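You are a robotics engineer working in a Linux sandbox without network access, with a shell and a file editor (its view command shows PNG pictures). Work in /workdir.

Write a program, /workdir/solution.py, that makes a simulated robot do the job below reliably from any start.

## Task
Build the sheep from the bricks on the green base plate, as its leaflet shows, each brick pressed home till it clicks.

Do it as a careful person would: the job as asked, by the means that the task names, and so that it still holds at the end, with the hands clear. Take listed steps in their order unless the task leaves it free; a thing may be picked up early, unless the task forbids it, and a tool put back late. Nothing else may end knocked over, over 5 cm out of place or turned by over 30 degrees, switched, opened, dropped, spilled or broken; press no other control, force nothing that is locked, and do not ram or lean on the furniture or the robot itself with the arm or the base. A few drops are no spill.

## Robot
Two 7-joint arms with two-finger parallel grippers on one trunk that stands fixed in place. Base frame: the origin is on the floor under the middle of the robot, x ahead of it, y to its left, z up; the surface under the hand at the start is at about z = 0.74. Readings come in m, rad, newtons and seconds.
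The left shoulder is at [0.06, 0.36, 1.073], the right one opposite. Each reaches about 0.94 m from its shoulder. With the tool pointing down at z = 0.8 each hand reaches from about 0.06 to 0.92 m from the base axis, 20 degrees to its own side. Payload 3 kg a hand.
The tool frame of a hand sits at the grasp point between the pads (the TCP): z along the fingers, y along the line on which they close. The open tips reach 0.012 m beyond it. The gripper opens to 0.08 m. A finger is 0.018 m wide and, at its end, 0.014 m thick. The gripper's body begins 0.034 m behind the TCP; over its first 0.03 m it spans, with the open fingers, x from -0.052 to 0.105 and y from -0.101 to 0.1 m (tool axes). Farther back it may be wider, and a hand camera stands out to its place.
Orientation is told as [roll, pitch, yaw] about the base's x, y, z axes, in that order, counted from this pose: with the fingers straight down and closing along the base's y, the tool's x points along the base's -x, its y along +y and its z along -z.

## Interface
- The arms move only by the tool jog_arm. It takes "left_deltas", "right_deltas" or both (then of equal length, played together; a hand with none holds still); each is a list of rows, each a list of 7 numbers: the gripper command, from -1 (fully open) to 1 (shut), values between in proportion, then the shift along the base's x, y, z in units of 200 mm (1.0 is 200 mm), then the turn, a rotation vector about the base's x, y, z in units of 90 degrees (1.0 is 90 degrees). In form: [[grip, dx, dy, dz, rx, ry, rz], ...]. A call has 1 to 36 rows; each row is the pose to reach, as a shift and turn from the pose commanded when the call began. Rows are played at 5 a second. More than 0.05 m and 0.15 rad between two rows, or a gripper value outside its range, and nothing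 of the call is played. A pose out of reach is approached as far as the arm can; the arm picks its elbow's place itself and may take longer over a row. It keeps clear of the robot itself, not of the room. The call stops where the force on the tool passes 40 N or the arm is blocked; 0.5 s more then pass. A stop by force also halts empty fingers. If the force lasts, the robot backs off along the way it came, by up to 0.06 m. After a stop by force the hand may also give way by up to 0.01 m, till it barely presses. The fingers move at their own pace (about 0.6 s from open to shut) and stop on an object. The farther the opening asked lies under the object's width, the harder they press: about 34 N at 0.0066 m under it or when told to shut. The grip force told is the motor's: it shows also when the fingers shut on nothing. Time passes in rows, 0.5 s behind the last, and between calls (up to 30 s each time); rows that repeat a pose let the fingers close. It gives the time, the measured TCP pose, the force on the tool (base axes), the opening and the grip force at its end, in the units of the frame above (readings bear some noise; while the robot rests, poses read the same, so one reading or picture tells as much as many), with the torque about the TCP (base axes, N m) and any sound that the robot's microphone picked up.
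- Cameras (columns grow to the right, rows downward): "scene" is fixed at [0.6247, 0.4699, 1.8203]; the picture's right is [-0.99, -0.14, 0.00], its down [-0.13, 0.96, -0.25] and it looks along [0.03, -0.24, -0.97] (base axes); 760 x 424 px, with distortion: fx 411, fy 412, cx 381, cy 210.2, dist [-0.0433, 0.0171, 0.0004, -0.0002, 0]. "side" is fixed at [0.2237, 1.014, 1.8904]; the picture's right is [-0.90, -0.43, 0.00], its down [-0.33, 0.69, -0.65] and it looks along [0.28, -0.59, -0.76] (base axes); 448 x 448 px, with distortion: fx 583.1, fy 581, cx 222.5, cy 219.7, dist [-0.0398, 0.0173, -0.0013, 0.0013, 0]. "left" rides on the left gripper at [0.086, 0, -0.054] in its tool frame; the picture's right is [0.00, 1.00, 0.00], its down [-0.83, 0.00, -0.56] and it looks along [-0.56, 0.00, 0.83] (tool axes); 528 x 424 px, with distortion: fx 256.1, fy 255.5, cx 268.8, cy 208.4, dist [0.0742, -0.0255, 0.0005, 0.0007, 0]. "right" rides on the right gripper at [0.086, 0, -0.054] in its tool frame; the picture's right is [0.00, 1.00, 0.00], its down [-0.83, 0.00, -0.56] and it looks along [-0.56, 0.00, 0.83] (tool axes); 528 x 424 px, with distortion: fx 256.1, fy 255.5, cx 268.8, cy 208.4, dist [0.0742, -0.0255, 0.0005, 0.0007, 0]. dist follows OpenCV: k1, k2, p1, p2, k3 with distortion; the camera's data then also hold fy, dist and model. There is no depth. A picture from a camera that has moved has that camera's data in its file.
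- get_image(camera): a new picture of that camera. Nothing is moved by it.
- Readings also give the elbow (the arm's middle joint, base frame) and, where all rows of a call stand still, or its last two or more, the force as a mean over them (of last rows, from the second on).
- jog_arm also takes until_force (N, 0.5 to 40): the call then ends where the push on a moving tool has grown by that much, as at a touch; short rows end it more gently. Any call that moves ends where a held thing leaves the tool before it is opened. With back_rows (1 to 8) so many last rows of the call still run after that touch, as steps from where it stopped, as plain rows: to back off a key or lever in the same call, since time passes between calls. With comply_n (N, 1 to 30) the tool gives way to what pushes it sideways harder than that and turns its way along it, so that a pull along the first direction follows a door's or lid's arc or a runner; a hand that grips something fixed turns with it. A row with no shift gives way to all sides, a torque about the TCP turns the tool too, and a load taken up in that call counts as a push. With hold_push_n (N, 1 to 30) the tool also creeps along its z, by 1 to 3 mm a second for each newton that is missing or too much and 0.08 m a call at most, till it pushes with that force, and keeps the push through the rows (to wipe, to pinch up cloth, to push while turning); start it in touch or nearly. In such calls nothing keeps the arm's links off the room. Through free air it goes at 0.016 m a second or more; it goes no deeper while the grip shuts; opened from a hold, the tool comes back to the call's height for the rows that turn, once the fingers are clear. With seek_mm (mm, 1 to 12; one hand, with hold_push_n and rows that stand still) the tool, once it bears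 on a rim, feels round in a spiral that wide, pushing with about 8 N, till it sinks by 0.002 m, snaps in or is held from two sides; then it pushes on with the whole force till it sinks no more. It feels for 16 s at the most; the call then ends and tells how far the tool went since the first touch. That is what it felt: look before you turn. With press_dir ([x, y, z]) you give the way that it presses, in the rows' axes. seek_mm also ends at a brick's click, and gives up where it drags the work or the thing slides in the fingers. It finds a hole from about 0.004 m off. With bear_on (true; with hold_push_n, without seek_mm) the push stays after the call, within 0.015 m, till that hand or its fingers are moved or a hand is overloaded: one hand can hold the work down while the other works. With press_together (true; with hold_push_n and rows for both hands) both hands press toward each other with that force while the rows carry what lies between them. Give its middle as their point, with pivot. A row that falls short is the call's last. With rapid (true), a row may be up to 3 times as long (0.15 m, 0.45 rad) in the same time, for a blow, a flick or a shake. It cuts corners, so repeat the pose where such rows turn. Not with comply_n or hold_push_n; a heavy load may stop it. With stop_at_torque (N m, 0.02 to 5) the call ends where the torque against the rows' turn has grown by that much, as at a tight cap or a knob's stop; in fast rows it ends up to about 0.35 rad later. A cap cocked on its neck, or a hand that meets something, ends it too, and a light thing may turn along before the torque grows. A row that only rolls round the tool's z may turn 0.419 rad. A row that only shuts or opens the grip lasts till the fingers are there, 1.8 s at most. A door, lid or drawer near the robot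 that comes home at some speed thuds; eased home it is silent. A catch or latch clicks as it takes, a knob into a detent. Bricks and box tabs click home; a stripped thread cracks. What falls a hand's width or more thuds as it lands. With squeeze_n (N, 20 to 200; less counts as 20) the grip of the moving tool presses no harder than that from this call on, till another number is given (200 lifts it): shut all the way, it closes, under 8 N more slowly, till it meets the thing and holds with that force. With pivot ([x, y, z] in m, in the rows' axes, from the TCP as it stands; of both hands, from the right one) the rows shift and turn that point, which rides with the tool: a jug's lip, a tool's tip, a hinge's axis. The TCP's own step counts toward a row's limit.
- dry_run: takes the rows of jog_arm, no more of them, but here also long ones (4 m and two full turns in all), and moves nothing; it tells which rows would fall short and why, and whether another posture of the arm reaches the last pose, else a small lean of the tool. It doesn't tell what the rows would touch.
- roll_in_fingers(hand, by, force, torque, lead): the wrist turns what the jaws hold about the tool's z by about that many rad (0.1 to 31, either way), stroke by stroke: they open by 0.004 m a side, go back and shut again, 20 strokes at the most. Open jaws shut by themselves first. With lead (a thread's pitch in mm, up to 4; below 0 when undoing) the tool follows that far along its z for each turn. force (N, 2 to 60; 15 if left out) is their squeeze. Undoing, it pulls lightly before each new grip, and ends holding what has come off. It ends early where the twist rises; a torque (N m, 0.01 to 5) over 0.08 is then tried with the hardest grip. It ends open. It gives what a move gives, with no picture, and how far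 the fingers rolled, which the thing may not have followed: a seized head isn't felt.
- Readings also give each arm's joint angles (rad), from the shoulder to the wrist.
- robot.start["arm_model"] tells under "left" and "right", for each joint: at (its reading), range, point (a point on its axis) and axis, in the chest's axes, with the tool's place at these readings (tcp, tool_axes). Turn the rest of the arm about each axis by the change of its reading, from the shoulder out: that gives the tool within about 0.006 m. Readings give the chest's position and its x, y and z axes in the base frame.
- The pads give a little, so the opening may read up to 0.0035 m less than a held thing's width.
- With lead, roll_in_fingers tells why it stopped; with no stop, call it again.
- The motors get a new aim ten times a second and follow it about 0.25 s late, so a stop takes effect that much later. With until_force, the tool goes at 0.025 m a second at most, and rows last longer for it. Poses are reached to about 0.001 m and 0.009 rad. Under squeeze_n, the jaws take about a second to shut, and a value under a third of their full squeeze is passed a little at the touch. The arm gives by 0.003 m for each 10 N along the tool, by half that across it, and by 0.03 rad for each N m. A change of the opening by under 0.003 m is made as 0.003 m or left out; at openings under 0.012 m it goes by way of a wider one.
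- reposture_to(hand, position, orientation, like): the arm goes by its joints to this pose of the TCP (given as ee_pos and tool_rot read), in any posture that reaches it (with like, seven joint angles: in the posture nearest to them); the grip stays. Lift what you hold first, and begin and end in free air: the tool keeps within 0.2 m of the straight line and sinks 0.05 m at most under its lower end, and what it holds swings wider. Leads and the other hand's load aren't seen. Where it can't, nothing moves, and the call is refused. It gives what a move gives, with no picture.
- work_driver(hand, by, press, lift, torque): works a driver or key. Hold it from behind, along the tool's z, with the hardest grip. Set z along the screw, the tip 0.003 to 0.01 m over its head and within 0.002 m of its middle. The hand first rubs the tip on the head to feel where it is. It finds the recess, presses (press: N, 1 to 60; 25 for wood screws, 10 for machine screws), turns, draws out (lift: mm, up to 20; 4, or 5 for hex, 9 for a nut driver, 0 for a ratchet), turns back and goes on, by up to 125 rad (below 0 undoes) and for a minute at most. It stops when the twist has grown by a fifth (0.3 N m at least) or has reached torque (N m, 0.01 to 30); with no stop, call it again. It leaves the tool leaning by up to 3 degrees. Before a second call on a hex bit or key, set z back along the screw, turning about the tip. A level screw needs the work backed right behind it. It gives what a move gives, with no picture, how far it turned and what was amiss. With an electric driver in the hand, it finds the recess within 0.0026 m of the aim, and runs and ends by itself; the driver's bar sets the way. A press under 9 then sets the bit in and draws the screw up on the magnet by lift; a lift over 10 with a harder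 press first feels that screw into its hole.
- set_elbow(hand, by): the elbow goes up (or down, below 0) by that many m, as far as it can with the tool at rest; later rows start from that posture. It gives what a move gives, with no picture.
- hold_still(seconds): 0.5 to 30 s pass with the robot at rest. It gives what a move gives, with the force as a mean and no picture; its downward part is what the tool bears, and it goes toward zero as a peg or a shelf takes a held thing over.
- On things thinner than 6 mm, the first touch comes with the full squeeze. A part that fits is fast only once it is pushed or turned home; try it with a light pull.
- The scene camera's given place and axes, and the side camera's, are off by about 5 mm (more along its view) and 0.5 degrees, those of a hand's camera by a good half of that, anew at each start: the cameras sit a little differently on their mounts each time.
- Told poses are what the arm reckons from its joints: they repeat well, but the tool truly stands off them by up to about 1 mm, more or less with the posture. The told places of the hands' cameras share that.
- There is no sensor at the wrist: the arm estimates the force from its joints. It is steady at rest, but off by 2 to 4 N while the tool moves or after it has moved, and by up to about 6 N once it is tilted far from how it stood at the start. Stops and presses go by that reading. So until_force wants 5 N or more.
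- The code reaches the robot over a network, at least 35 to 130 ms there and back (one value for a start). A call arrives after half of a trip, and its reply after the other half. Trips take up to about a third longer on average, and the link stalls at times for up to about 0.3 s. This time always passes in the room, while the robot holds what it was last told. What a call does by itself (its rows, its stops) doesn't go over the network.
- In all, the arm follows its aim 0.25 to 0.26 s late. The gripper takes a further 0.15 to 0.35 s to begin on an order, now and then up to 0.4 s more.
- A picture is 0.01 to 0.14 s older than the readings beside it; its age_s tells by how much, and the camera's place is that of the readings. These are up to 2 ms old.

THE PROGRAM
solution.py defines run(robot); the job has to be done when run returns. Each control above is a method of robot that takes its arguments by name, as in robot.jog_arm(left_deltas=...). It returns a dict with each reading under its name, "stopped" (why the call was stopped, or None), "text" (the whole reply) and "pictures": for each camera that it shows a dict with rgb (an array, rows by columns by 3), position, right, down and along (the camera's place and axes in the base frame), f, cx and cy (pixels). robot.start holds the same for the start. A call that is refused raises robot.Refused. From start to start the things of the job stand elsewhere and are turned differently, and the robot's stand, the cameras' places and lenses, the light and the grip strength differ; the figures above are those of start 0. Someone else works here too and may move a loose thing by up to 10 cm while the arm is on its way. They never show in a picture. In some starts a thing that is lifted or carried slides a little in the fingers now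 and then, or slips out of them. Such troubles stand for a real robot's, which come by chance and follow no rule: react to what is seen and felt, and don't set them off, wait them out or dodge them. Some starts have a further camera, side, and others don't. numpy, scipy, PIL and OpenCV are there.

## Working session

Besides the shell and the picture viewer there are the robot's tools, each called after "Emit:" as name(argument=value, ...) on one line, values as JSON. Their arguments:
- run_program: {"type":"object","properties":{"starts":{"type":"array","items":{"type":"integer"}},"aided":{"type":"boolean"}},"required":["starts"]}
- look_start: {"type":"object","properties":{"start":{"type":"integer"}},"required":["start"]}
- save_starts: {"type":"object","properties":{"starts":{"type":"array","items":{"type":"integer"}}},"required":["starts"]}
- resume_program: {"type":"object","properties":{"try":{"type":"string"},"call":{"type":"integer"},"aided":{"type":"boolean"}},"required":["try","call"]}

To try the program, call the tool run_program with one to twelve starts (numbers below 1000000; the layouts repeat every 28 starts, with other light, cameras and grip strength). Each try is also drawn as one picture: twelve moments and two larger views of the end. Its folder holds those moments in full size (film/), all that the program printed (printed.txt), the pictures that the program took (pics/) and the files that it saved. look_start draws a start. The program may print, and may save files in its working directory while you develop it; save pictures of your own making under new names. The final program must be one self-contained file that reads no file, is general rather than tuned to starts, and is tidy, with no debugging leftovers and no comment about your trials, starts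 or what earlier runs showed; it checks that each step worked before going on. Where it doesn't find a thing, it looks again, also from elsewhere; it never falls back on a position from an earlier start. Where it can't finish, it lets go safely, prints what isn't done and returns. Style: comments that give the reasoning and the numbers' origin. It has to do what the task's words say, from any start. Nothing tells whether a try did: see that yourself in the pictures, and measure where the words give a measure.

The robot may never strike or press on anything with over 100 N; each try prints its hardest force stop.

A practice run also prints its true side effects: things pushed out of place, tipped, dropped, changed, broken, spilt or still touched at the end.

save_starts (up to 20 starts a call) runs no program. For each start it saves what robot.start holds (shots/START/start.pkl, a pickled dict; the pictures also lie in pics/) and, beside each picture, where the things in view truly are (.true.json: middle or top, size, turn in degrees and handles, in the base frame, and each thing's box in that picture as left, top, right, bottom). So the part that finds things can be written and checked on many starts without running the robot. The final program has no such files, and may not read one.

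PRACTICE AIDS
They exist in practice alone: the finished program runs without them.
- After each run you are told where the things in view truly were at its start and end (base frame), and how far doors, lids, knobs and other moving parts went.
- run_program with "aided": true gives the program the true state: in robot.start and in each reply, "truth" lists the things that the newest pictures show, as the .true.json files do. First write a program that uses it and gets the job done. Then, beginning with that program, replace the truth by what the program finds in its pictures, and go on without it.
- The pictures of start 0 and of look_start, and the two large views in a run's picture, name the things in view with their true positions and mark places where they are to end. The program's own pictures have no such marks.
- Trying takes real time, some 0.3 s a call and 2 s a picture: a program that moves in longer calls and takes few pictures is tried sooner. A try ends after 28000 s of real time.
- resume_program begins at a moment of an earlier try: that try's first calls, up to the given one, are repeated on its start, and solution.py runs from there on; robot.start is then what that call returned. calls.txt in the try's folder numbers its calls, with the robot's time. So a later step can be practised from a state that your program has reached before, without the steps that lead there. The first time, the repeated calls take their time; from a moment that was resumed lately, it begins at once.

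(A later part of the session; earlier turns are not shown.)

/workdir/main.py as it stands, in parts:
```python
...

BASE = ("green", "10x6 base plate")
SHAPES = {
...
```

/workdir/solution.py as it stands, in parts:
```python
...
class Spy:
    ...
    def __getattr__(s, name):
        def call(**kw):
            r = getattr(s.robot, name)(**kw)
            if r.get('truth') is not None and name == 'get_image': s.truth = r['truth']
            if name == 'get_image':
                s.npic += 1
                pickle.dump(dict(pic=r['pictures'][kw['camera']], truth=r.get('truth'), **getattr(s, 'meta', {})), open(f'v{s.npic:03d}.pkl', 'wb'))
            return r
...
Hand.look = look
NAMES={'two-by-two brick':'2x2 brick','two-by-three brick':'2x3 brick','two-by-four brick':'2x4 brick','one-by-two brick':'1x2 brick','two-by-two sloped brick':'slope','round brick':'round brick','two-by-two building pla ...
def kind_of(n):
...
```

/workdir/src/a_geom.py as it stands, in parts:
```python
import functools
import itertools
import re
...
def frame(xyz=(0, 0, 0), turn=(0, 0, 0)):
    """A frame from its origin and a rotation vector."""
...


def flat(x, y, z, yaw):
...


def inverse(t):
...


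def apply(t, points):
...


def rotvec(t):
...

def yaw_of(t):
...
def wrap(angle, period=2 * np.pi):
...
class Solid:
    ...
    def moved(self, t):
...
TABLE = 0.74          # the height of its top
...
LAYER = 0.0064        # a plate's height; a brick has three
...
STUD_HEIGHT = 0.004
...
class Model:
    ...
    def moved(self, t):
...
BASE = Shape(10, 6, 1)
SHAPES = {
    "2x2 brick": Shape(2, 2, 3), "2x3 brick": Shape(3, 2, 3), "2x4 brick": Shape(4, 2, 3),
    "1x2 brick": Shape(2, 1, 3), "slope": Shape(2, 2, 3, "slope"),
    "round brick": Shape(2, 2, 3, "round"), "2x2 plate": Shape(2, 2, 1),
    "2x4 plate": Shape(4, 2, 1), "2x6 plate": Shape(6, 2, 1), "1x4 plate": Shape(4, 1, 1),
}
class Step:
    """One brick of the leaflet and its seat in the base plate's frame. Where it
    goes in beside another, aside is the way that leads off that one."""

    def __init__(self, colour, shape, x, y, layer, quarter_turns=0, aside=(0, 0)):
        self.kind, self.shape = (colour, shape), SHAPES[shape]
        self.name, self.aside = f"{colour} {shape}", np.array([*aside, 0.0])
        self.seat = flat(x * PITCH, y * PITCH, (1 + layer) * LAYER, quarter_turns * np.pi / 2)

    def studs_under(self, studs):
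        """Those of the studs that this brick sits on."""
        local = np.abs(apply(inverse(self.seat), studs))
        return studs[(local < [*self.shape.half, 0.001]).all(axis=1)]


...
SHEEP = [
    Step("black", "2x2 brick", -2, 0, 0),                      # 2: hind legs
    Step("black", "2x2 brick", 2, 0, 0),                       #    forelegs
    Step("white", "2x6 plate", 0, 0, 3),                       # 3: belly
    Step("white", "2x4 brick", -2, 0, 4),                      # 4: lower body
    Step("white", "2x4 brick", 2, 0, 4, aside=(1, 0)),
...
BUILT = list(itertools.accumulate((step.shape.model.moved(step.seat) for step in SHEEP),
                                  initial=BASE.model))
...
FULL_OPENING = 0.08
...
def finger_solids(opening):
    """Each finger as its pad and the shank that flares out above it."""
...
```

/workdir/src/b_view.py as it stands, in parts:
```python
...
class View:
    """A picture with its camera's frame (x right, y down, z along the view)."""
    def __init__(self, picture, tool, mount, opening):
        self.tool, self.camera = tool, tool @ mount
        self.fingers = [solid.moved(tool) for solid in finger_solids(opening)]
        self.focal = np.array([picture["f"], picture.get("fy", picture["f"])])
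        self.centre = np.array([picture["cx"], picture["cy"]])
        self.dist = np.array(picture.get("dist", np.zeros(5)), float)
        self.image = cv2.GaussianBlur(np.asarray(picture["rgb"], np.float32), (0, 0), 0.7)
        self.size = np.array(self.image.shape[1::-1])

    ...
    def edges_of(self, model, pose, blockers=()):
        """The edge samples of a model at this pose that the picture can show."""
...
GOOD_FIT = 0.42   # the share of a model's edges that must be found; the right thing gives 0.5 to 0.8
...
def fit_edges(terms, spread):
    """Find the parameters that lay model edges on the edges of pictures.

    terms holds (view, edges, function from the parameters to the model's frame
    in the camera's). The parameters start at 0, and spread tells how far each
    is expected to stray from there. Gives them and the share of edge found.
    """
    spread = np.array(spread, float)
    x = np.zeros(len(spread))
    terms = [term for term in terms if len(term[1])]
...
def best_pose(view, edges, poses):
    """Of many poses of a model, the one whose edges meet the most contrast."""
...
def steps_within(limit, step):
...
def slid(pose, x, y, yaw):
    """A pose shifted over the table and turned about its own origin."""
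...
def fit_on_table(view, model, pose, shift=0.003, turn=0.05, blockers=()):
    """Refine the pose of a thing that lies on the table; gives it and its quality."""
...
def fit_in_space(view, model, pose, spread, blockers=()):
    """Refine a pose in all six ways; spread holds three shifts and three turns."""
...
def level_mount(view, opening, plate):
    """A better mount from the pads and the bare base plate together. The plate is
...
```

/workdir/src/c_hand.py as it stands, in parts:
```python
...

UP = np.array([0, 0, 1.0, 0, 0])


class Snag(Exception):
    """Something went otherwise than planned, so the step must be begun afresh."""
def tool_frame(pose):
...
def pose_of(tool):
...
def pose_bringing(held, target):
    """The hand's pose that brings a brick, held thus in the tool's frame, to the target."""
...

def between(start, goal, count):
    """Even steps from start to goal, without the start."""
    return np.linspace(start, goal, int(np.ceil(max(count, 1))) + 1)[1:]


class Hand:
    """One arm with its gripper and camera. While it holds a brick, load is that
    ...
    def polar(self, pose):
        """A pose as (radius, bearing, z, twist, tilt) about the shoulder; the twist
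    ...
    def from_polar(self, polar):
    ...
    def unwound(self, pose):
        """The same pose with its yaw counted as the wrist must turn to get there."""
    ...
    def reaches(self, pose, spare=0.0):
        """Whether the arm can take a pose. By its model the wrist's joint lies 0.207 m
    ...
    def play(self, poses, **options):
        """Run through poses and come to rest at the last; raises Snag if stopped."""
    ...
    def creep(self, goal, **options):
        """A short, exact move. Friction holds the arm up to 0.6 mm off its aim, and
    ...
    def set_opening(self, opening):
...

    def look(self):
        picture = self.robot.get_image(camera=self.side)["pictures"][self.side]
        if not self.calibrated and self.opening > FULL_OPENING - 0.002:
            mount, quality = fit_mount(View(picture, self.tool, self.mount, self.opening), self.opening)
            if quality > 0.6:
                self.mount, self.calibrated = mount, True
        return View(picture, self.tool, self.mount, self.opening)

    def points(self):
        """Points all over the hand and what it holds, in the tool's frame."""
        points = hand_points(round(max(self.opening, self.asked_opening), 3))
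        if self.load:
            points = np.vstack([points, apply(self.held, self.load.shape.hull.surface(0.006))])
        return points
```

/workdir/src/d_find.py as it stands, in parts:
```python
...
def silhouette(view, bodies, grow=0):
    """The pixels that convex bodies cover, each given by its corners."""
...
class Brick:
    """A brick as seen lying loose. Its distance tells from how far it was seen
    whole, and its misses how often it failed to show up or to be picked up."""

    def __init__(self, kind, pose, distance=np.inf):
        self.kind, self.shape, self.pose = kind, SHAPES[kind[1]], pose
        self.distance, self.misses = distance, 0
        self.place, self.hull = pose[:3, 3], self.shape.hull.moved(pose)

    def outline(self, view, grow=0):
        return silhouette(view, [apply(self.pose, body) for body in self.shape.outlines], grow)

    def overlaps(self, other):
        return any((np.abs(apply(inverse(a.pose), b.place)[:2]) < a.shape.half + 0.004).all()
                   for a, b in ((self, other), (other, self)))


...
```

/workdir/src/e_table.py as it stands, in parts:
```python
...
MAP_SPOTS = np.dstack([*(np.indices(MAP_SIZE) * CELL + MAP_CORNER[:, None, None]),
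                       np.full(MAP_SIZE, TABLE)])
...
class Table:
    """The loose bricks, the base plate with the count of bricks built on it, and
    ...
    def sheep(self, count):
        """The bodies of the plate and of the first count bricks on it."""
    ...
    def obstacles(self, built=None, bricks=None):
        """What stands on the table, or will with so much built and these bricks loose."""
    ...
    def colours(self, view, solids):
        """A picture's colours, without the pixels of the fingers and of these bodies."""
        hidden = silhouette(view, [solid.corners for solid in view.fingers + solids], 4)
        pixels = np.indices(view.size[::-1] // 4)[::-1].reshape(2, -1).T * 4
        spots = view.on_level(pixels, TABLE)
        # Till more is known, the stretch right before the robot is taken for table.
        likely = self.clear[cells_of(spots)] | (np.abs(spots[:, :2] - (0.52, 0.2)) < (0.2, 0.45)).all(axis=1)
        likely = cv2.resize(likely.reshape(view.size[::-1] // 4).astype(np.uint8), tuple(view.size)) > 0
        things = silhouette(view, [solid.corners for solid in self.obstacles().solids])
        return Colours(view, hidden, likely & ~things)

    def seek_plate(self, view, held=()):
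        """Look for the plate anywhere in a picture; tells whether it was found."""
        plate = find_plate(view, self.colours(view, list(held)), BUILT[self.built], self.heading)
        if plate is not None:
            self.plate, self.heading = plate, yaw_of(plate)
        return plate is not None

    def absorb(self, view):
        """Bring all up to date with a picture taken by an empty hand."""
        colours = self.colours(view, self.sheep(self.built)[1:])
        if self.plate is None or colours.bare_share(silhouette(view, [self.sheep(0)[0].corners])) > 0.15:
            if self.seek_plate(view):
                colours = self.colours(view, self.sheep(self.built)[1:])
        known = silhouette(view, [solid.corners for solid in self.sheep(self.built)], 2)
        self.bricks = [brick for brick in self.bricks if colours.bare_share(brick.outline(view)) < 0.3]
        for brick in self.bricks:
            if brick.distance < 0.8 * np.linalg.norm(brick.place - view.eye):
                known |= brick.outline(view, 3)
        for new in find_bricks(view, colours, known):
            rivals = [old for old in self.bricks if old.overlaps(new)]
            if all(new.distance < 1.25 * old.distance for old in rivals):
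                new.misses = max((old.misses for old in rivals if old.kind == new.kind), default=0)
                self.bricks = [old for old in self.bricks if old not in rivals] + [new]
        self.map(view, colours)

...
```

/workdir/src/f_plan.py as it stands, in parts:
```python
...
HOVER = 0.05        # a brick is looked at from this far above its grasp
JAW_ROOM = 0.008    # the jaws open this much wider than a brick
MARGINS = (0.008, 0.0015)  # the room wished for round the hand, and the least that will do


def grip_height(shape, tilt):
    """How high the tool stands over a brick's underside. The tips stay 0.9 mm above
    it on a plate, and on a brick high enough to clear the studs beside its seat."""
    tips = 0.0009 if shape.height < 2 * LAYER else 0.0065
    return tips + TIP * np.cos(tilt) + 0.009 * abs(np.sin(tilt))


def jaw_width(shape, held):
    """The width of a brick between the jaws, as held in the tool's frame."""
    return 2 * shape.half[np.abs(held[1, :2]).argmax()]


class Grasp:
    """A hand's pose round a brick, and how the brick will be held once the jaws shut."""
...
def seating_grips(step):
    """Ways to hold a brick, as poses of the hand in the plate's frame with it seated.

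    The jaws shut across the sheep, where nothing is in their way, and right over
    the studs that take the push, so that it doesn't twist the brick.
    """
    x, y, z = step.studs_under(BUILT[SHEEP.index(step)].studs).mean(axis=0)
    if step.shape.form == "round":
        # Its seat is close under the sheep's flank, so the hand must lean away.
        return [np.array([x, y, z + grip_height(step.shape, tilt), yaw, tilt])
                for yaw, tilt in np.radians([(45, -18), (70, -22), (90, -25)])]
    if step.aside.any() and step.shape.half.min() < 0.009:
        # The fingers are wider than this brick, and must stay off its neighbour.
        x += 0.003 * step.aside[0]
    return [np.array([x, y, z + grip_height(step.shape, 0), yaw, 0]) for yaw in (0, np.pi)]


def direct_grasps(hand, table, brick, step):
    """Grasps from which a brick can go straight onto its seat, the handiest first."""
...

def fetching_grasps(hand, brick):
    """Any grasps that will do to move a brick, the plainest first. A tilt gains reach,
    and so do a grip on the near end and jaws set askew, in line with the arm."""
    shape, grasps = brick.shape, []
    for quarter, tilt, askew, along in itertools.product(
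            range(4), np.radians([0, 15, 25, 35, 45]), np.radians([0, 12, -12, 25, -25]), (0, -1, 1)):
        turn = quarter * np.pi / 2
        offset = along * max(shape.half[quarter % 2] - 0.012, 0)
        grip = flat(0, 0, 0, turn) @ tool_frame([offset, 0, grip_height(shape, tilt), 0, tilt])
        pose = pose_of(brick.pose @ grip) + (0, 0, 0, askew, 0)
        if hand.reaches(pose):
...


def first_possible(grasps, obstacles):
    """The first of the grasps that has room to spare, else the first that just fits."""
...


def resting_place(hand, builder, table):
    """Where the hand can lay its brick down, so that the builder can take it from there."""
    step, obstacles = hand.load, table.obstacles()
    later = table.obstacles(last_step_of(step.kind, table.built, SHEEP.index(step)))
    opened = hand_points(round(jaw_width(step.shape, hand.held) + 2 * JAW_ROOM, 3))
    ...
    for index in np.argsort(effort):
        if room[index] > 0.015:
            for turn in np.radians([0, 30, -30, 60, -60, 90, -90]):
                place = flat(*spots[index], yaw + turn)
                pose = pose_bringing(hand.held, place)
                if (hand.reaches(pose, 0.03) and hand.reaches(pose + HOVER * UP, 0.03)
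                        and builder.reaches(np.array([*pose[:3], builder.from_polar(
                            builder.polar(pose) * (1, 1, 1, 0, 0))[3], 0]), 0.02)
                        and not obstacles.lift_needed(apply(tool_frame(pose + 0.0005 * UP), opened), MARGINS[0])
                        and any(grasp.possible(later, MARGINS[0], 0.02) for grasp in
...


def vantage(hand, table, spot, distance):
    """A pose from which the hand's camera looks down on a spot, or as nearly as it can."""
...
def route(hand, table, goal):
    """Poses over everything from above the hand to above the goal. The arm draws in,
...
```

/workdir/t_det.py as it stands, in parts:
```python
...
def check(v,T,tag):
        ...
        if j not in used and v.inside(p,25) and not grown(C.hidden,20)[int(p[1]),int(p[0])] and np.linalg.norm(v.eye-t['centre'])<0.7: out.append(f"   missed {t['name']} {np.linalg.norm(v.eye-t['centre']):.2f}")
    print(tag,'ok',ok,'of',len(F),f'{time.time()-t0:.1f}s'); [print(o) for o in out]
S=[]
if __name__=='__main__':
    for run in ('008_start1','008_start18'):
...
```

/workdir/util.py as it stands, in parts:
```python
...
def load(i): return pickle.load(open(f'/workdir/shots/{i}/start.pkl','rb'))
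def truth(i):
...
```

```bash
cd /workdir && python - <<'E'
s=open('src/f_plan.py').read()
s=s.replace("later = table.obstacles(last_step_of(step.kind, table.built, SHEEP.index(step)))","later = table.obstacles(SHEEP.index(step))")
s=s.replace('''                if (hand.reaches(pose, 0.03) and hand.reaches(pose + HOVER * UP, 0.03)
                        and builder.reaches(np.array([*pose[:3], builder.from_polar(
                            builder.polar(pose) * (1, 1, 1, 0, 0))[3], 0]), 0.02)
''','''                if (hand.reaches(pose, 0.03) and hand.reaches(pose + HOVER * UP, 0.03)
''')
s=s.replace('''        if room[index] > 0.015:
''','''        upright = builder.from_polar(builder.polar(np.array([*spots[index], 0, 0])) * (1, 1, 1, 0, 0))
        if room[index] > 0.015 and builder.reaches(upright + HOVER * UP, 0.02):
''')
a=s.index('def fetching_grasps'); b=s.index('def first_possible')
s=s[:a]+'''def fetching_grasps(hands, brick):
    """Any grasps that will do to move a brick, the plainest first. A tilt gains reach,
    and so do a grip on the near end and jaws set askew, in line with the arm."""
    shape, grasps = brick.shape, []
    # A slope's sloping face would squeeze out of the jaws.
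    quarters = (0, 2) if shape.form == "slope" else range(4)
    for hand, quarter, tilt, askew, along in itertools.product(
            hands, quarters, np.radians([0, 15, 25, 35, 45]), np.radians([0, 12, -12, 25, -25]), (0, -1, 1)):
        offset = along * (shape.half[quarter % 2] - 0.012)
        grip = flat(0, 0, 0, quarter * np.pi / 2) @ tool_frame([offset, 0, grip_height(shape, tilt), 0, tilt])
        pose = pose_of(brick.pose @ grip) + (0, 0, 0, askew, 0)
        if (not along or offset * along > 0.005) and hand.reaches(pose):
            effort = (tilt + 2 * abs(askew) + 10 * abs(offset) + 0.2 * hands.index(hand)
                      + 0.05 * abs(hand.polar(pose)[3] - hand.polar(hand.pose)[3]))
            grasps.append((effort, Grasp(hand, brick, pose, inverse(grip))))
    return [grasp for _, grasp in sorted(grasps, key=lambda pair: pair[0])]


'''+s[b:]
open('src/f_plan.py','w').write(s)

s=open('src/b_view.py').read()
s=s.replace('''        self.fingers = [solid.moved(tool) for solid in finger_solids(opening)]
''','''        self.fingers = [solid.moved(tool) for solid in finger_solids(opening)]
        self.carried = []
''')
open('src/b_view.py','w').write(s)

s=open('src/c_hand.py').read()
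s=s.replace('''        return View(picture, self.tool, self.mount, self.opening)

''','''        view = View(picture, self.tool, self.mount, self.opening)
        if self.load:
            view.carried = [self.load.shape.hull.moved(self.tool @ self.held)]
        return view

    def check_grip(self):
        """The pads give by about 1 mm; any other opening means a bad grip, or none."""
        if abs(self.opening + 0.0007 - jaw_width(self.load.shape, self.held)) > 0.003:
            raise Snag(f"the {self.load.name} isn't held properly")

''')
s=s.replace('''def between(''','''def jaw_width(shape, held):
    """The width of a brick between the jaws, as held in the tool's frame."""
    return 2 * shape.half[np.abs(held[1, :2]).argmax()]


def between(''')
open('src/c_hand.py','w').write(s)
s=open('src/f_plan.py').read()
s=s.replace('''def jaw_width(shape, held):
    """The width of a brick between the jaws, as held in the tool's frame."""
    return 2 * shape.half[np.abs(held[1, :2]).argmax()]


''','')
open('src/f_plan.py','w').write(s)

s=open('src/e_table.py').read()
s=s.replace('''without the pixels of the fingers and of these bodies."""
        hidden = silhouette(view, [solid.corners for solid in view.fingers + solids], 4)''','''without the pixels of the hand and of these bodies."""
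        hidden = silhouette(view, [solid.corners for solid in view.fingers + view.carried + solids], 4)''')
s=s.replace("def seek_plate(self, view, held=()):","def seek_plate(self, view):").replace("self.colours(view, list(held))","self.colours(view, [])")
s=s.replace('"""Bring all up to date with a picture taken by an empty hand."""','"""Bring all up to date with a picture."""')
s=s.replace('''                new.misses = max((old.misses for old in rivals if old.kind == new.kind), default=0)
''','')
open('src/e_table.py','w').write(s)
s=open('src/d_find.py').read()
s=s.replace('''Its distance tells from how far it was seen
    whole, and its misses how often it failed to show up or to be picked up."""''','''Its distance tells from how far it was seen
    whole; it is doubtful once a closer look has failed to show it."""''').replace("self.distance, self.misses = distance, 0","self.distance, self.doubtful = distance, False")
open('src/d_find.py','w').write(s)
E
cat > src/g_job.py <<'E'


# ----------------------------------------------------------------------------
# The job
# ----------------------------------------------------------------------------

HIGH = TABLE + 0.31  # from here the fingertips pass over the cards, 0.27 m high
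TRIES = 8            # for each brick
# Where a brick won't go on, it is tried again this far off, in mm along the tool's
# x and y. Studs catch it within 0.8 mm, and the camera errs mostly along x.
SEARCH = [(0, 0), (1, 0), (-1, 0), (0, 1), (0, -1), (2, 0), (-2, 0), (1, 1), (-1, -1), (1, -1), (-1, 1)]


def fit_held(view, hand):
    """The held brick's pose in the tool's frame as a picture shows it, or None."""
    shape = hand.load.shape
    # Counted about the grasp point, in the tool's axes.
    model = shape.model.moved(hand.held)
    spread = [0.0015, 0.0004, 0.0006, 0.004, 0.012, 0.06 if shape.form == "round" else 0.004]
    pose, quality = fit_in_space(view, model, view.tool, spread)
    # It may have slid or swivelled between the pads.
    slides = [view.tool @ frame((x, 0, z), (0, pitch, 0)) for x, z, pitch in itertools.product(
        steps_within(0.008, 0.0007), steps_within(0.008, 0.0007), steps_within(0.3, 0.03))]
    other, other_quality = fit_in_space(
        view, model, best_pose(view, view.edges_of(model, view.tool), np.array(slides)), np.multiply(spread, 2))
    trace('held', round(quality, 2), six(inverse(view.tool) @ pose), 'wide', round(other_quality, 2), six(inverse(view.tool) @ other))  #DEV
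    if other_quality > quality + 0.05:
        pose, quality = other, other_quality
    return inverse(view.tool) @ pose @ hand.held if quality > 0.35 else None


class Job:
    def __init__(self, robot):
        # The hand that does the building comes first.
        self.hands = [Hand(robot, "left"), Hand(robot, "right")]
        self.active, self.table = self.hands[0], Table()

    @property
    def builder(self):
        return self.hands[0]

    # -- Getting about -------------------------------------------------------

    def go(self, hand, goal):
        """Rise, cross over everything, and come down to a pose."""
        way = route(hand, self.table, goal)
        if way[0, 2] > hand.aim[2] + 0.001:
            hand.move(way[0], 0.02)
        hand.play(way[1:])
        if way[-1, 2] > goal[2] + 0.0001:
            hand.move(goal, 0.02)

    def rest(self, hand):
        """Put a hand high up at its own side, out of the other's way."""
        pose = hand.from_polar([0.42, 0.55 * np.sign(hand.shoulder[1]), HIGH, 0, 0])
        if np.linalg.norm(pose[:3] - hand.pose[:3]) > 0.01:
            self.go(hand, pose)

    def travel(self, hand, goal):
        self.rest(self.hands[1 - self.hands.index(hand)])
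        self.active = hand
        self.go(hand, goal)
        if hand.load:
            hand.check_grip()

    # -- Looking round -------------------------------------------------------

    def look_from(self, hand, pose):
        self.travel(hand, pose)
        view = hand.look()
        self.table.absorb(view)
        trace_table(self.table)  #DEV
        return view

    def look_at(self, spot, distance):
        within_sight = np.linalg.norm((spot - self.active.shoulder)[:2]) < 0.95
        hand = self.active if within_sight or self.active.load else min(
            self.hands, key=lambda hand: np.linalg.norm(spot - hand.shoulder))
        return self.look_from(hand, vantage(hand, self.table, np.array([*spot[:2], TABLE]), distance))

    def survey(self, hand, nearer=0.0):
        """Views of all that lies before a hand: a row straight down and one ahead."""
        for x, tilt, way in ((0.58, 0.6, 1), (0.68, 0.26, -1)):
            for y in way * np.array([0.3, 0, -0.3]):
                yield self.look_from(hand, np.array([x - nearer, hand.shoulder[1] + y, HIGH, 0, tilt]))

    def inspect(self, distance):
        """Look closer at each brick that was seen from farther off than this allows."""
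        visited = []
        while far := [brick for brick in self.table.bricks if brick.distance > 1.35 * distance
                      and all(np.linalg.norm(brick.place - place) > 0.02 for place in visited)]:
            brick = max(far, key=lambda brick: brick.place[1])
            visited.append(brick.place)
            group = [other.place for other in far if np.linalg.norm(other.place - brick.place) < 0.7 * distance]
            self.look_at(np.mean(group, axis=0), distance)
            brick.doubtful = True

    def locate_plate(self):
        table = self.table
        if table.plate is not None:
            for distance in (0.3, 0.4):
                if table.seek_plate(self.look_at(table.plate[:3, 3], distance)):
                    return
        for hand, nearer in itertools.product([self.active] if self.active.load else self.hands, (0, 0.1)):
            if any(table.seek_plate(view) for view in self.survey(hand, nearer)):
                return
        raise Snag("the base plate can't be found")

    def loose(self, step):
        """The loose bricks of a step's kind; if none is known, it is looked for."""
        def known():
            return [brick for brick in self.table.bricks if brick.kind == step.kind and not brick.doubtful]

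        if not known():
            self.inspect(0.22)
        for hand, nearer in ((self.hands[0], 0), (self.hands[1], 0), (self.hands[0], 0.1)):
            if not known():
                any(known() for _ in self.survey(hand, nearer))
        if not known():
            # It may have been taken for another.
            self.inspect(0.15)
        if not known():
            raise Snag(f"no {step.name} can be found")
        return sorted(known(), key=lambda brick: np.linalg.norm(brick.place - self.table.plate[:3, 3]))

    def prepare(self):
        """Find everything, and choose and calibrate the hand that builds."""
        table = self.table
        list(self.survey(self.builder))
        self.locate_plate()
        self.hands.sort(key=lambda hand: np.linalg.norm(table.plate[:3, 3] - hand.shoulder))
        self.inspect(0.22)
        hand = self.builder
        poses = [pose_of(table.plate @ tool_frame([0, 0, 0.075, yaw, 0])) for yaw in (0, np.pi)]
        self.travel(hand, min(poses, key=lambda pose: abs(hand.polar(pose)[3])))
        view = hand.look()
        plate, quality = fit_on_table(view, BASE.model, table.plate)
        if quality < GOOD_FIT:
            raise Snag("the base plate isn't where it was")
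        before = hand.mount  #DEV
        hand.mount, table.plate = level_mount(view, hand.opening, plate), plate
        trace('levelled', round(quality, 2), six(hand.mount @ inverse(before)))  #DEV

    # -- Picking up and laying down ------------------------------------------

    def among_others(self, brick):
        return self.table.obstacles(bricks=[other for other in self.table.bricks if other is not brick])

    def direct_grasp(self, brick, step):
        return first_possible(direct_grasps(self.builder, self.table, brick, step), self.among_others(brick))

    def fetching_grasp(self, brick, _step):
        return first_possible(fetching_grasps(self.hands, brick), self.among_others(brick))

    def pick(self, brick, step, choose):
        """Pick a brick up by the grasp that choose gives for it."""
        table, grasp = self.table, choose(brick, step)
        for _ in range(3):
            hand = grasp.hand
            trace('pick', step.name, hand.side, grasp.pose.round(3), 'opening', grasp.opening)  #DEV
            hand.asked_opening = FULL_OPENING
            view = self.look_from(hand, grasp.pose + HOVER * UP)
            brick = next((new for new in table.bricks if new.kind == brick.kind and new.overlaps(brick)), brick)
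            pose, quality = fit_on_table(view, brick.shape.model, brick.pose)
            trace('hover', round(quality, 2), brick in table.bricks)  #DEV
            if brick not in table.bricks or quality < GOOD_FIT:
                brick.doubtful = True
                raise Snag(f"the {step.name} isn't where it was")
            table.bricks.remove(brick)
            brick = Brick(brick.kind, pose, np.linalg.norm(brick.place - view.eye))
            table.bricks.append(brick)
            grasp = choose(brick, step)
            if not grasp:
                raise Snag(f"there is no room to grasp the {step.name}")
            if grasp.hand is hand and (np.abs(grasp.pose + HOVER * UP - hand.pose) < [0.012] * 3 + [0.2] * 2).all():
                break
        else:
            raise Snag(f"no grasp will do for the {step.name}")
        hand.move(grasp.pose + 0.035 * UP)
        hand.set_opening(grasp.opening)
        hand.move(grasp.pose + 0.008 * UP, 0.005, until_force=12)
        hand.creep(grasp.pose, until_force=12)
        table.bricks.remove(brick)
        hand.set_opening(0)
        trace_hand(hand, 'shut')  #DEV
        # It still lies flat on the table, which makes this the surest sight of it.
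        lying = hand.tool @ grasp.held
        pose, quality = fit_on_table(hand.look(), brick.shape.model, flat(*lying[:2, 3], TABLE, yaw_of(lying)), 0.005)
        trace('gripped', round(quality, 2), six(inverse(hand.tool) @ pose @ inverse(grasp.held)))  #DEV
        if quality < 0.35 or abs(hand.opening + 0.0007 - grasp.width) > 0.003:
            hand.set_opening(grasp.opening)
            raise Snag(f"the jaws missed the {step.name}")
        hand.load, hand.held = step, inverse(hand.tool) @ pose
        return hand

    def lay_down(self, hand):
        """Lay the held brick on a free spot, from where it can go onto its seat."""
        step, place = hand.load, resting_place(hand, self.builder, self.table)
        if place is None:
            raise Snag(f"there is no room to lay the {step.name} down")
        trace('lay down', place[:2, 3].round(3))  #DEV
        self.travel(hand, pose_bringing(hand.held, place) + HOVER * UP)
        held = fit_held(hand.look(), hand)
        hand.held = hand.held if held is None else held
        pose = pose_bringing(hand.held, place)
        hand.move(pose + 0.01 * UP, 0.01)
        hand.lower(pose)
        trace_hand(hand, 'laid')  #DEV
        hand.release()
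        self.table.bricks.append(Brick(step.kind, place, 0.25))

    def make_room(self, step):
        """Move the bricks that the growing sheep would shut in, while they can be got at."""
        table = self.table
        for brick in list(table.bricks):
            last = next((later for later in SHEEP[:table.built:-1] if later.kind == brick.kind), None)
            if last and not brick.doubtful and np.linalg.norm(brick.place - table.plate[:3, 3]) < 0.25:
                grasps = direct_grasps(self.builder, table, brick, last)
                if not first_possible(grasps, table.obstacles(SHEEP.index(last), [])):
                    if brick in table.bricks and self.fetching_grasp(brick, last):
                        self.lay_down(self.pick(brick, last, self.fetching_grasp))

    def take(self, step):
        """Get a brick for this step into the builder's hand. One that lies out of reach or
        hemmed in is first moved, or else its nearest neighbour is."""
        for _ in range(4):
            bricks = self.loose(step)
            for brick in bricks:
                if self.direct_grasp(brick, step):
                    return self.pick(brick, step, self.direct_grasp)
            near = [other for other in self.table.bricks if np.linalg.norm(other.place - bricks[0].place) < 0.12]
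            for brick in bricks + sorted(near, key=lambda other: np.linalg.norm(other.place - bricks[0].place)):
                use = next((later for later in SHEEP[self.table.built:] if later.kind == brick.kind), None)
                if use and self.fetching_grasp(brick, use):
                    self.lay_down(self.pick(brick, use, self.fetching_grasp))
                    break
            else:
                break
        raise Snag(f"the {step.name} can't be got at")

    # -- Building ------------------------------------------------------------

    def sight_seat(self, step):
        """From one picture, the builder's pose that would have its brick home."""
        hand, table = self.builder, self.table
        hand.check_grip()
        view = hand.look()
        held = fit_held(view, hand)
        if held is None:
            raise Snag(f"the {step.name} doesn't sit right in the fingers")
        blockers, model = [step.shape.hull.moved(view.tool @ held)], BUILT[table.built]
        plate, quality = fit_on_table(view, model, table.plate, 0.006, 0.05, blockers)
        if quality < GOOD_FIT:
            raise Snag("the base plate isn't where it was")
        table.plate, table.heading = plate, yaw_of(plate)
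        plate, q6 = fit_in_space(view, model, plate, [0.002, 0.002, 0.0005, 0.003, 0.003, 0.02], blockers)
        trace('sight', round(quality, 2), round(q6, 2), 'z', round(1000 * (plate[2, 3] - TABLE), 2), 'rel', six(inverse(plate @ step.seat) @ view.tool @ held), truth_rel(step))  #DEV
        seat = plate @ step.seat
        # A swivel of under 0.025 rad can't be told from noise, and the studs even it out.
        if np.linalg.norm(rotvec(held @ inverse(hand.held))) > 0.025:
            hand.held = held
        held[:3, :3] = hand.held[:3, :3]
        return pose_bringing(held, flat(*seat[:3, 3], yaw_of(seat)))

    def press(self, step, home):
        """Press the brick down from just over its studs; tells whether it clicked home."""
        hand = self.builder
        # Each stud takes about 2.8 N, and the arm stops by itself at 40 N.
        limit = min(10 + 3 * len(step.studs_under(BUILT[self.table.built].studs)), 33)
        hand.sounds, unloaded = [], hand.force
        hand.creep(home + 0.002 * UP)
        trace_hand(hand, 'touch', home)  #DEV
        outward = np.array([*(home[:2] - hand.shoulder[:2]) / hand.polar(home)[0], 0, 0, 0])
        for _ in range(12):
            force = hand.force - unloaded
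            height = hand.pose[2] - home[2]
            if force[2] > limit or (hand.sounds and height < 0.0005) or (force[2] > 12 and height > 0.0035):
                break
            # The arm gives 0.4 mm a newton, and bulges outward as it does; so it is drawn
            # in by as much, and yields to what still pushes it sideways.
            depth = np.clip(0.0004 * (limit + 1 - force[2]), 0.001, 0.003)
            hand.move(hand.aim - depth * (UP + 0.3 * outward) + 0.0002 * np.array([*force[:2], 0, 0, 0]))
            trace_hand(hand, 'press', home)  #DEV
        return "click" in hand.sounds and hand.pose[2] - home[2] < 0.0012

    def seat(self, step):
        hand, table = self.builder, self.table
        top = BUILT[table.built].studs[:, 2].max() + STUD_HEIGHT
        above = (max(top - step.seat[2, 3], STUD_HEIGHT) + 0.014) * UP
        self.travel(hand, pose_bringing(hand.held, table.plate @ step.seat) + above)
        home = self.sight_seat(step)
        # It passes its neighbour 2 mm off, and closes up only just over the studs.
        aside = np.array([*(0.002 * table.plate[:3, :3] @ step.aside), 0, 0])
        hand.move(home + aside + above - 0.004 * UP)
        for x, y in SEARCH:
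            hand.move(home + aside + 0.012 * UP, 0.005, until_force=12)
            hand.creep(home + aside + 0.009 * UP)
            home = self.sight_seat(step)
            offset = np.array([*(flat(0, 0, 0, home[3])[:3, :3] @ (0.001 * x, 0.001 * y, 0)), 0, 0])
            hand.creep(home + offset + 0.0068 * UP)
            hand.creep(home + offset + 0.0052 * UP)
            trace_hand(hand, f'over {x},{y}', home)  #DEV
            clicked = self.press(step, home + offset)
            hand.move(hand.pose + 0.0003 * UP)
            trace_hand(hand, 'eased', home)  #DEV
            self.sight_seat(step)  #DEV
            if clicked:
                break
        else:
            raise Snag(f"the {step.name} won't go onto its studs")
        hand.release()
        table.built += 1
        hand.move(hand.aim + 0.04 * UP, 0.01)
        self.confirm(step)

    def confirm(self, step):
        """See that the brick has stayed on its seat."""
        table, view = self.table, self.builder.look()
        plate, quality = fit_on_table(view, BUILT[table.built], table.plate, 0.006, 0.05)
        if quality > GOOD_FIT:
            table.plate = plate
        pose, own = fit_in_space(view, step.shape.model, table.plate @ step.seat, [0.001] * 3 + [0.01] * 3, table.sheep(table.built - 1)[1:])
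        trace('confirm', round(quality, 2), round(own, 2), six(inverse(table.plate @ step.seat) @ pose), truth_rel(step))  #DEV

    def recover(self):
        """After a snag: free the hand, see what has changed, and lay down what it holds."""
        hand = self.active
        spot = hand.pose[:3]
        if hand.load and hand.opening < 0.005:
            hand.load = None
        if not hand.load:
            hand.set_opening(FULL_OPENING if hand.opening < 0.005 else hand.asked_opening)
        self.look_at(spot, 0.3)
        self.locate_plate()
        if hand.load:
            self.lay_down(hand)

    def persist(self, action, *arguments):
        """Do something, starting afresh after each snag."""
        for attempt in range(TRIES):
            try:
                if attempt:
                    self.recover()
                return action(*arguments)
            except Snag as snag:
                print(f"Snag: {snag}")
                trace('SNAG', snag)  #DEV
        raise Snag("too many snags in a row")

    def add(self, step):
        if self.table.built == SHEEP.index(step):
            trace('=====', self.table.built, step.name)  #DEV
            self.make_room(step)
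            self.take(step)
            self.seat(step)

    def leave(self):
        """Let go of anything held, and take both hands away."""
        for hand in (self.active, *self.hands):
            if hand.load:
                self.lay_down(hand)
            self.rest(hand)


def run(robot):
    job = Job(robot)
    try:
        job.persist(job.prepare)
        for step in SHEEP:
            job.persist(job.add, step)
        print("The sheep is built.")
    except Snag as snag:
        print(f"Giving up ({snag}). Not built in:", ", ".join(step.name for step in SHEEP[job.table.built:]))
    job.leave()
E
python - <<'E'
s=open('/workdir/src/c_hand.py').read()
s=s.replace('''    def look(self):''','''    def lower(self, goal):
        """Go down to a pose, or till something is touched."""
        with contextlib.suppress(Snag):
            self.creep(goal, until_force=8)

    def release(self):
        """Open the jaws just enough to come off the brick."""
        self.load = None
        self.set_opening(min(self.opening + JAW_ROOM, FULL_OPENING))

    def look(self):''')
s=s.replace('''UP = np.array([0, 0, 1.0, 0, 0])
''','''UP = np.array([0, 0, 1.0, 0, 0])
JAW_ROOM = 0.008  # the jaws open this much wider than a brick
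''')
open('/workdir/src/c_hand.py','w').write(s)
s=open('/workdir/src/f_plan.py').read()
s=s.replace("JAW_ROOM = 0.008    # the jaws open this much wider than a brick\n","")
open('/workdir/src/f_plan.py','w').write(s)
s=open('/workdir/src/a_geom.py').read()
s=s.replace("import functools\n","import contextlib\nimport functools\n")
open('/workdir/src/a_geom.py','w').write(s)
E
cat > harness.py <<'E'


# ======== dev harness (never in the final file) ========
import pickle, time, traceback
np.set_printoptions(suppress=True, linewidth=250, precision=4)
LOG = None; SPY = None; JOB = None
def trace(*a):
    if LOG: print(f'[{SPY.ncall} v{SPY.npic}]', *a, file=LOG, flush=True)
def six(t): return ' '.join(f'{v*1000:.2f}' for v in t[:3,3])+' | '+' '.join(f'{v*1000:.0f}' for v in rotvec(t))
def trace_hand(h, tag, home=None):
    trace(tag, 'off', ((h.pose-h.aim)*1000).round(1), 'to home', None if home is None else ((h.pose-h.unwound(home))*1000).round(2), 'F', h.force, 'o', h.opening, h.sounds)
def trace_table(t):
    bad=[]
    if SPY and SPY.truth:
        for b in t.bricks:
            x=min(SPY.truth,key=lambda x:np.linalg.norm(x['centre'][:2]-b.place[:2]))
            d=np.linalg.norm(x['centre'][:2]-b.place[:2])
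            if d<0.03 and (kind_of(x['name'])!=b.kind or d>0.004): bad.append((b.kind,kind_of(x['name']),round(d,3),round(b.distance,2)))
    trace('table', len(t.bricks), 'far', sum(b.distance>0.3 for b in t.bricks), 'doubt', sum(b.doubtful for b in t.bricks), 'plate', None if t.plate is None else t.plate[:2,3].round(3), bad or '')
def truth_rel(step):
    if not SPY.truth: return ''
    p=[x for x in SPY.truth if 'base plate' in x['name']]; b=[x for x in SPY.truth if kind_of(x['name'])==step.kind]
    if not p or not b: return ''
    P=flat(*p[0]['centre'][:2],TABLE,JOB.table.heading+wrap(np.radians(p[0]['yaw'])-JOB.table.heading,np.pi)); s=(P@step.seat)
    x=min(b,key=lambda x:np.linalg.norm(x['centre']-s[:3,3])); r=apply(inverse(s),x['centre'])-(0,0,(step.shape.height+0.004)/2)
    return f"TRUE {(r*1000).round(0)} tilt {x['tilt']}"
class Spy:
    def __init__(s, robot):
        s.robot, s.start, s.Refused = robot, robot.start, robot.Refused
        s.truth = robot.start.get('truth'); s.npic = 0; s.ncall = 0
    def __getattr__(s, name):
        def call(**kw):
            r = getattr(s.robot, name)(**kw); s.ncall += 1
            if name == 'get_image':
                s.npic += 1; s.truth = r.get('truth')
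                pickle.dump(dict(pic=r['pictures'][kw['camera']], truth=r.get('truth'), **getattr(s, 'meta', {})), open(f'v{s.npic:03d}.pkl', 'wb'))
            elif r.get('stopped') or r.get('heard'): trace('reply', r.get('stopped'), r.get('heard'))
            return r
        return call
_look = Hand.look
def look(s):
    s.robot.meta = dict(tool=s.tool, mount=s.mount, opening=s.opening, side=s.side, held=s.held, load=SHEEP.index(s.load) if s.load else None, plate=JOB.table.plate, built=JOB.table.built)
    return _look(s)
Hand.look = look
_init = Job.__init__
def init(s, robot):
    global JOB; JOB = s; _init(s, robot)
Job.__init__ = init
_prepare = Job.prepare
def prepare(s):
    _prepare(s); t=s.table
    pickle.dump(dict(clear=t.clear,heights=t.heights,plate=t.plate,bricks=[(b.kind,b.pose,b.distance,b.doubtful) for b in t.bricks]),open('table.pkl','wb'))
    if ONLY_PREPARE: raise KeyboardInterrupt
Job.prepare = prepare
NAMES={'two-by-two brick':'2x2 brick','two-by-three brick':'2x3 brick','two-by-four brick':'2x4 brick','one-by-two brick':'1x2 brick','two-by-two sloped brick':'slope','round brick':'round brick','two-by-two building plate':'2x2 plate','two-by-four building plate':'2x4 plate','two-by-six building plate':'2x6 plate','one-by-four building plate':'1x4 plate','base plate':'10x6 base plate'}
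def kind_of(n):
    c,r=n.split(' ',1); return (c,NAMES.get(r))
ONLY_PREPARE = False
_run = run
def run(robot):
    global LOG, SPY; LOG = open('log.txt','w'); SPY = Spy(robot); t0=time.time()
    try: _run(SPY)
    except KeyboardInterrupt: pass
    except Exception: trace(traceback.format_exc()); print(traceback.format_exc()[-300:])
    trace('END', JOB.table.built, 'real', round(time.time()-t0), 'cpu', round(time.process_time()))
E
cat > build.sh <<'E'
#!/bin/bash
cd /workdir; cat src/*.py harness.py > main.py
if [ "$1" = final ]; then cat src/*.py | grep -v '#DEV$' > solution.py; else cp main.py solution.py; fi
if [ "$1" = prep ]; then echo "ONLY_PREPARE = True" >> solution.py; fi
E
./build.sh && python -c "import main" && cat > t_plan.py <<'E'
# offline test of the planner with true layouts
from main import *
import util,sys,time
class R: pass
def setup(i):
    r=R(); r.start=util.load(i); job=Job(r); t=job.table
    for x in util.truth(i):
        k=kind_of(x['name']); p=flat(*x['centre'][:2],TABLE,np.radians(x['yaw']))
        if k[0]=='green': t.plate=slid(p,0,0,t.heading+wrap(yaw_of(p)-t.heading,np.pi)-yaw_of(p))
        else: t.bricks.append(Brick(k,p,0.2))
    t.heights[MAP_SPOTS[...,0]<0.27]+=0.04
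    return job
if __name__=='__main__':
  for i in range(28):
    job=setup(i); t=job.table; out=[]; t0=time.time()
    def move(b,step,why):
        g=job.fetching_grasp(b,step)
        if not g: out.append(f'NOFETCH {step.name} {b.place[:2]}'); return False
        h=g.hand; t.bricks.remove(b); h.load,h.held=step,g.held; h.pose=h.aim=g.pose; h.tool=tool_frame(g.pose); h.opening=h.asked_opening=g.width
        p=resting_place(h,job.builder,t)
        if p is None: out.append('NOPLACE'); h.load=None; return False
        route(h,t,pose_bringing(h.held,p)); h.load=None
        t.bricks.append(Brick(step.kind,p)); out.append(f'{why}{h.side[0]}{np.degrees(g.pose[4]):.0f}'); return True
    for b in list(t.bricks):
        last=next((l for l in SHEEP[:0:-1] if l.kind==b.kind),None)
        if np.linalg.norm(b.place-t.plate[:3,3])<0.25 and not first_possible(direct_grasps(job.builder,t,b,last),t.obstacles(SHEEP.index(last),[])): move(b,last,'room:')
    for n,step in enumerate(SHEEP):
        t.built=n; bs=[b for b in t.bricks if b.kind==step.kind]
        if not bs: continue
        g=next((g for b in bs if (g:=job.direct_grasp(b,step))),None)
        if not g:
            if not any(move(b,step,'') for b in bs): t.bricks.remove(bs[0]); continue
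            g=job.direct_grasp(t.bricks[-1],step)
        if not g: out.append(f'NODIRECT {n}'); continue
        t.bricks.remove(g.brick)
        if n==14: out.append(f'Y{np.degrees(g.pose[4]):.0f}')
    print(i,*out,f'{time.time()-t0:.1f}s')
E
python t_plan.py
```

```text
0 r0 Y-18 0.4s
1 l35 NOFETCH yellow round brick [ 0.873 -0.01 ] 0.3s
2 r0 Y-22 0.5s
3 room:l0 l0 r45 Y-18 0.7s
4 l15 r0 Y-18 0.5s
5 l25 Y-18 0.4s
6 room:l0 l15 Y-18 0.4s
7 r0 r0 r0 l45 Y-18 0.9s
8 room:l15 Y-18 0.4s
9 room:l15 r0 Y-18 0.6s
10 Y-18 0.1s
11 r45 Y-18 0.4s
12 Y-18 0.1s
13 room:l0 Y-18 0.4s
14 room:l0 NOFETCH white slope [0.874 0.134] l25 Y-18 0.5s
15 room:l0 Y-22 0.3s
16 l15 r0 l15 r0 r0 r15 Y-18 1.3s
17 r15 l15 Y-18 0.6s
18 room:l0 l15 Y-18 0.5s
19 room:l0 l15 r35 NOFETCH black slope [0.839 0.009] Y-18 0.7s
20 l15 r0 Y-18 0.6s
21 room:l0 r15 Y-18 0.6s
22 room:r0 r0 l0 Y-18 0.5s
23 room:l0 room:l0 r0 Y-22 0.8s
24 room:l0 l15 Y-18 0.6s
25 l35 l45 l15 Y-18 0.7s
26 Y-18 0.2s
27 l25 Y-18 0.4s
```

```bash
cd /workdir && python - <<'E'
s=open('src/f_plan.py').read()
a=s.index('def fetching_grasps'); b=s.index('def first_possible')
s=s[:a]+'''def fetching_grasps(hands, brick):
    """Any grasps that will do to move a brick, the plainest first. A tilt gains reach,
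    and so do a grip on the near end and jaws set askew, in line with the arm."""
    shape, grasps = brick.shape, []
    turns = np.radians(np.arange(0, 360, 15 if shape.form == "round" else 90))
    for hand, turn, tilt, askew, along in itertools.product(
            hands, turns, np.radians([0, 15, 25, 35, 45]), np.radians([0, 8, -8, 16, -16, 25, -25]), (0, -1, 1)):
        crosswise = abs(np.sin(turn)) > 0.9
        offset = along * (shape.half[int(crosswise)] - 0.012)
        if along and offset * along < 0.005:
            continue
        # From front to back, a slope can be held only by the strip at its foot.
        by_foot = crosswise and shape.form == "slope"
        height = grip_height(0 if by_foot else shape.height, tilt)
        grip = flat(0, 0, 0, turn) @ tool_frame([offset, 0, height, 0, tilt])
        pose = pose_of(brick.pose @ grip) + (0, 0, 0, askew, 0)
        if hand.reaches(pose):
            effort = (tilt + 3 * abs(askew) + 10 * abs(offset) + 0.8 * by_foot + 0.2 * hands.index(hand)
                      + 0.05 * abs(hand.polar(pose)[3] - hand.polar(hand.pose)[3]))
            grasps.append((effort, Grasp(hand, brick, pose, inverse(grip))))
    return [grasp for _, grasp in sorted(grasps, key=lambda pair: pair[0])]


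'''+s[b:]
s=s.replace('''def grip_height(shape, tilt):
    """How high the tool stands over a brick's underside. The tips stay 0.9 mm above
    it on a plate, and on a brick high enough to clear the studs beside its seat."""
    tips = 0.0009 if shape.height < 2 * LAYER else 0.0065''','''def grip_height(wall, tilt):
    """How high the tool stands over the foot of a wall that it grips. On a low one the
    tips go as deep as is safe; on a brick's they clear the studs beside its seat."""
    tips = 0.0009 if wall < 2 * LAYER else 0.0065''')
s=s.replace("grip_height(step.shape,","grip_height(step.shape.height,")
open('src/f_plan.py','w').write(s)
s=open('t_plan.py').read()
s=s.replace("out.append(f'{why}{h.side[0]}{np.degrees(g.pose[4]):.0f}')","out.append(f'{why}{h.side[0]}{np.degrees(g.pose[4]):.0f}/{np.degrees(wrap(yaw_of(tool_frame(g.pose)@g.held)-yaw_of(b.pose))):.0f}({step.name[-9:]}{\"X\" if abs(g.held[1,0])>0.9 else \"\"})')")
open('t_plan.py','w').write(s)
s=open('src/c_hand.py').read()
a=s.index('    def check_grip'); b=s.index('    def points')
s=s[:a]+'''    def check_grip(self):
        """The pads give by about 1 mm; jaws that have shut farther have lost their brick."""
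        if self.opening < jaw_width(self.load.shape, self.held) - 0.004:
            raise Snag(f"the {self.load.name} has slipped")

'''+s[b:]
open('src/c_hand.py','w').write(s)
s=open('src/g_job.py').read()
s=s.replace('''        lying = hand.tool @ grasp.held
        pose, quality = fit_on_table(hand.look(), brick.shape.model, flat(*lying[:2, 3], TABLE, yaw_of(lying)), 0.005)
''','''        squared = hand.tool @ grasp.held
        swing = wrap(yaw_of(squared) - yaw_of(brick.pose))
        pose, quality = fit_on_table(hand.look(), brick.shape.model,
                                     flat(*squared[:2, 3], TABLE, yaw_of(squared) - swing / 2),
                                     0.005, 0.05 + abs(swing) / 2)
''')
s=s.replace("if quality < 0.35 or abs(hand.opening + 0.0007 - grasp.width) > 0.003:","if quality < 0.35 or not grasp.width - 0.004 < hand.opening < grasp.opening - 0.005:")
open('src/g_job.py','w').write(s)
E
./build.sh prep && python t_plan.py
```

```text
0 r0/0(2x6 plate) Y-18 0.4s
1 l35/0(ite slope) NOFETCH yellow round brick [ 0.873 -0.01 ] 0.4s
2 r0/-0(2x6 plate) Y-22 0.5s
3 room:l0/0(ack slope) l0/0(ite slope) r45/0(2x2 brick) Y-18 0.7s
4 l15/0(ack slope) r0/0(und brick) Y-18 0.6s
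5 l25/0(1x2 brickX) Y-18 0.4s
6 room:l0/0(2x3 brickX) l15/0(1x2 brick) Y-18 0.5s
7 r0/0(2x6 plate) r0/0(2x4 brick) r0/-0(ack slope) l45/-8(1x2 brick) Y-18 1.0s
8 room:l15/0(1x2 brickX) Y-18 0.4s
9 room:l15/0(2x3 brickX) r0/0(2x2 plateX) Y-18 0.6s
10 Y-18 0.1s
11 r45/0(2x3 brickX) Y-18 0.4s
12 Y-18 0.1s
13 room:l0/0(1x2 brick) Y-18 0.4s
14 room:l0/0(2x2 plate) l25/0(ite slopeX) l25/0(2x3 brickX) Y-18 0.8s
15 room:l0/0(2x4 brickX) Y-22 0.4s
16 l15/0(2x2 brickX) r0/0(2x2 brick) l15/0(2x4 brickX) r0/0(2x4 brickX) r0/0(2x3 brickX) r15/0(und brick) Y-18 1.6s
17 r15/0(2x2 brickX) l15/0(2x6 plate) Y-18 0.6s
18 room:l0/0(ack slope) l15/0(2x2 plate) Y-18 0.5s
19 room:l0/0(ite slope) l15/0(2x2 brick) r35/-8(2x2 plateX) r35/0(ack slopeX) Y-18 1.0s
20 l15/0(1x4 plateX) r0/0(ack slope) Y-18 0.7s
21 room:l0/0(1x2 brick) r15/0(2x2 plateX) Y-18 0.6s
22 room:r0/0(2x2 brickX) r0/0(2x3 brick) l0/0(ack slope) Y-18 0.5s
23 room:l0/0(ack slope) room:l0/0(und brick) r0/0(2x2 brickX) Y-22 1.0s
24 room:l0/0(und brick) l15/0(2x3 brickX) Y-18 0.8s
25 l35/-25(ite slope) l45/0(2x4 brick) l15/0(2x2 plate) Y-18 0.9s
26 Y-18 0.2s
27 l25/0(2x4 brick) Y-18 0.5s
```

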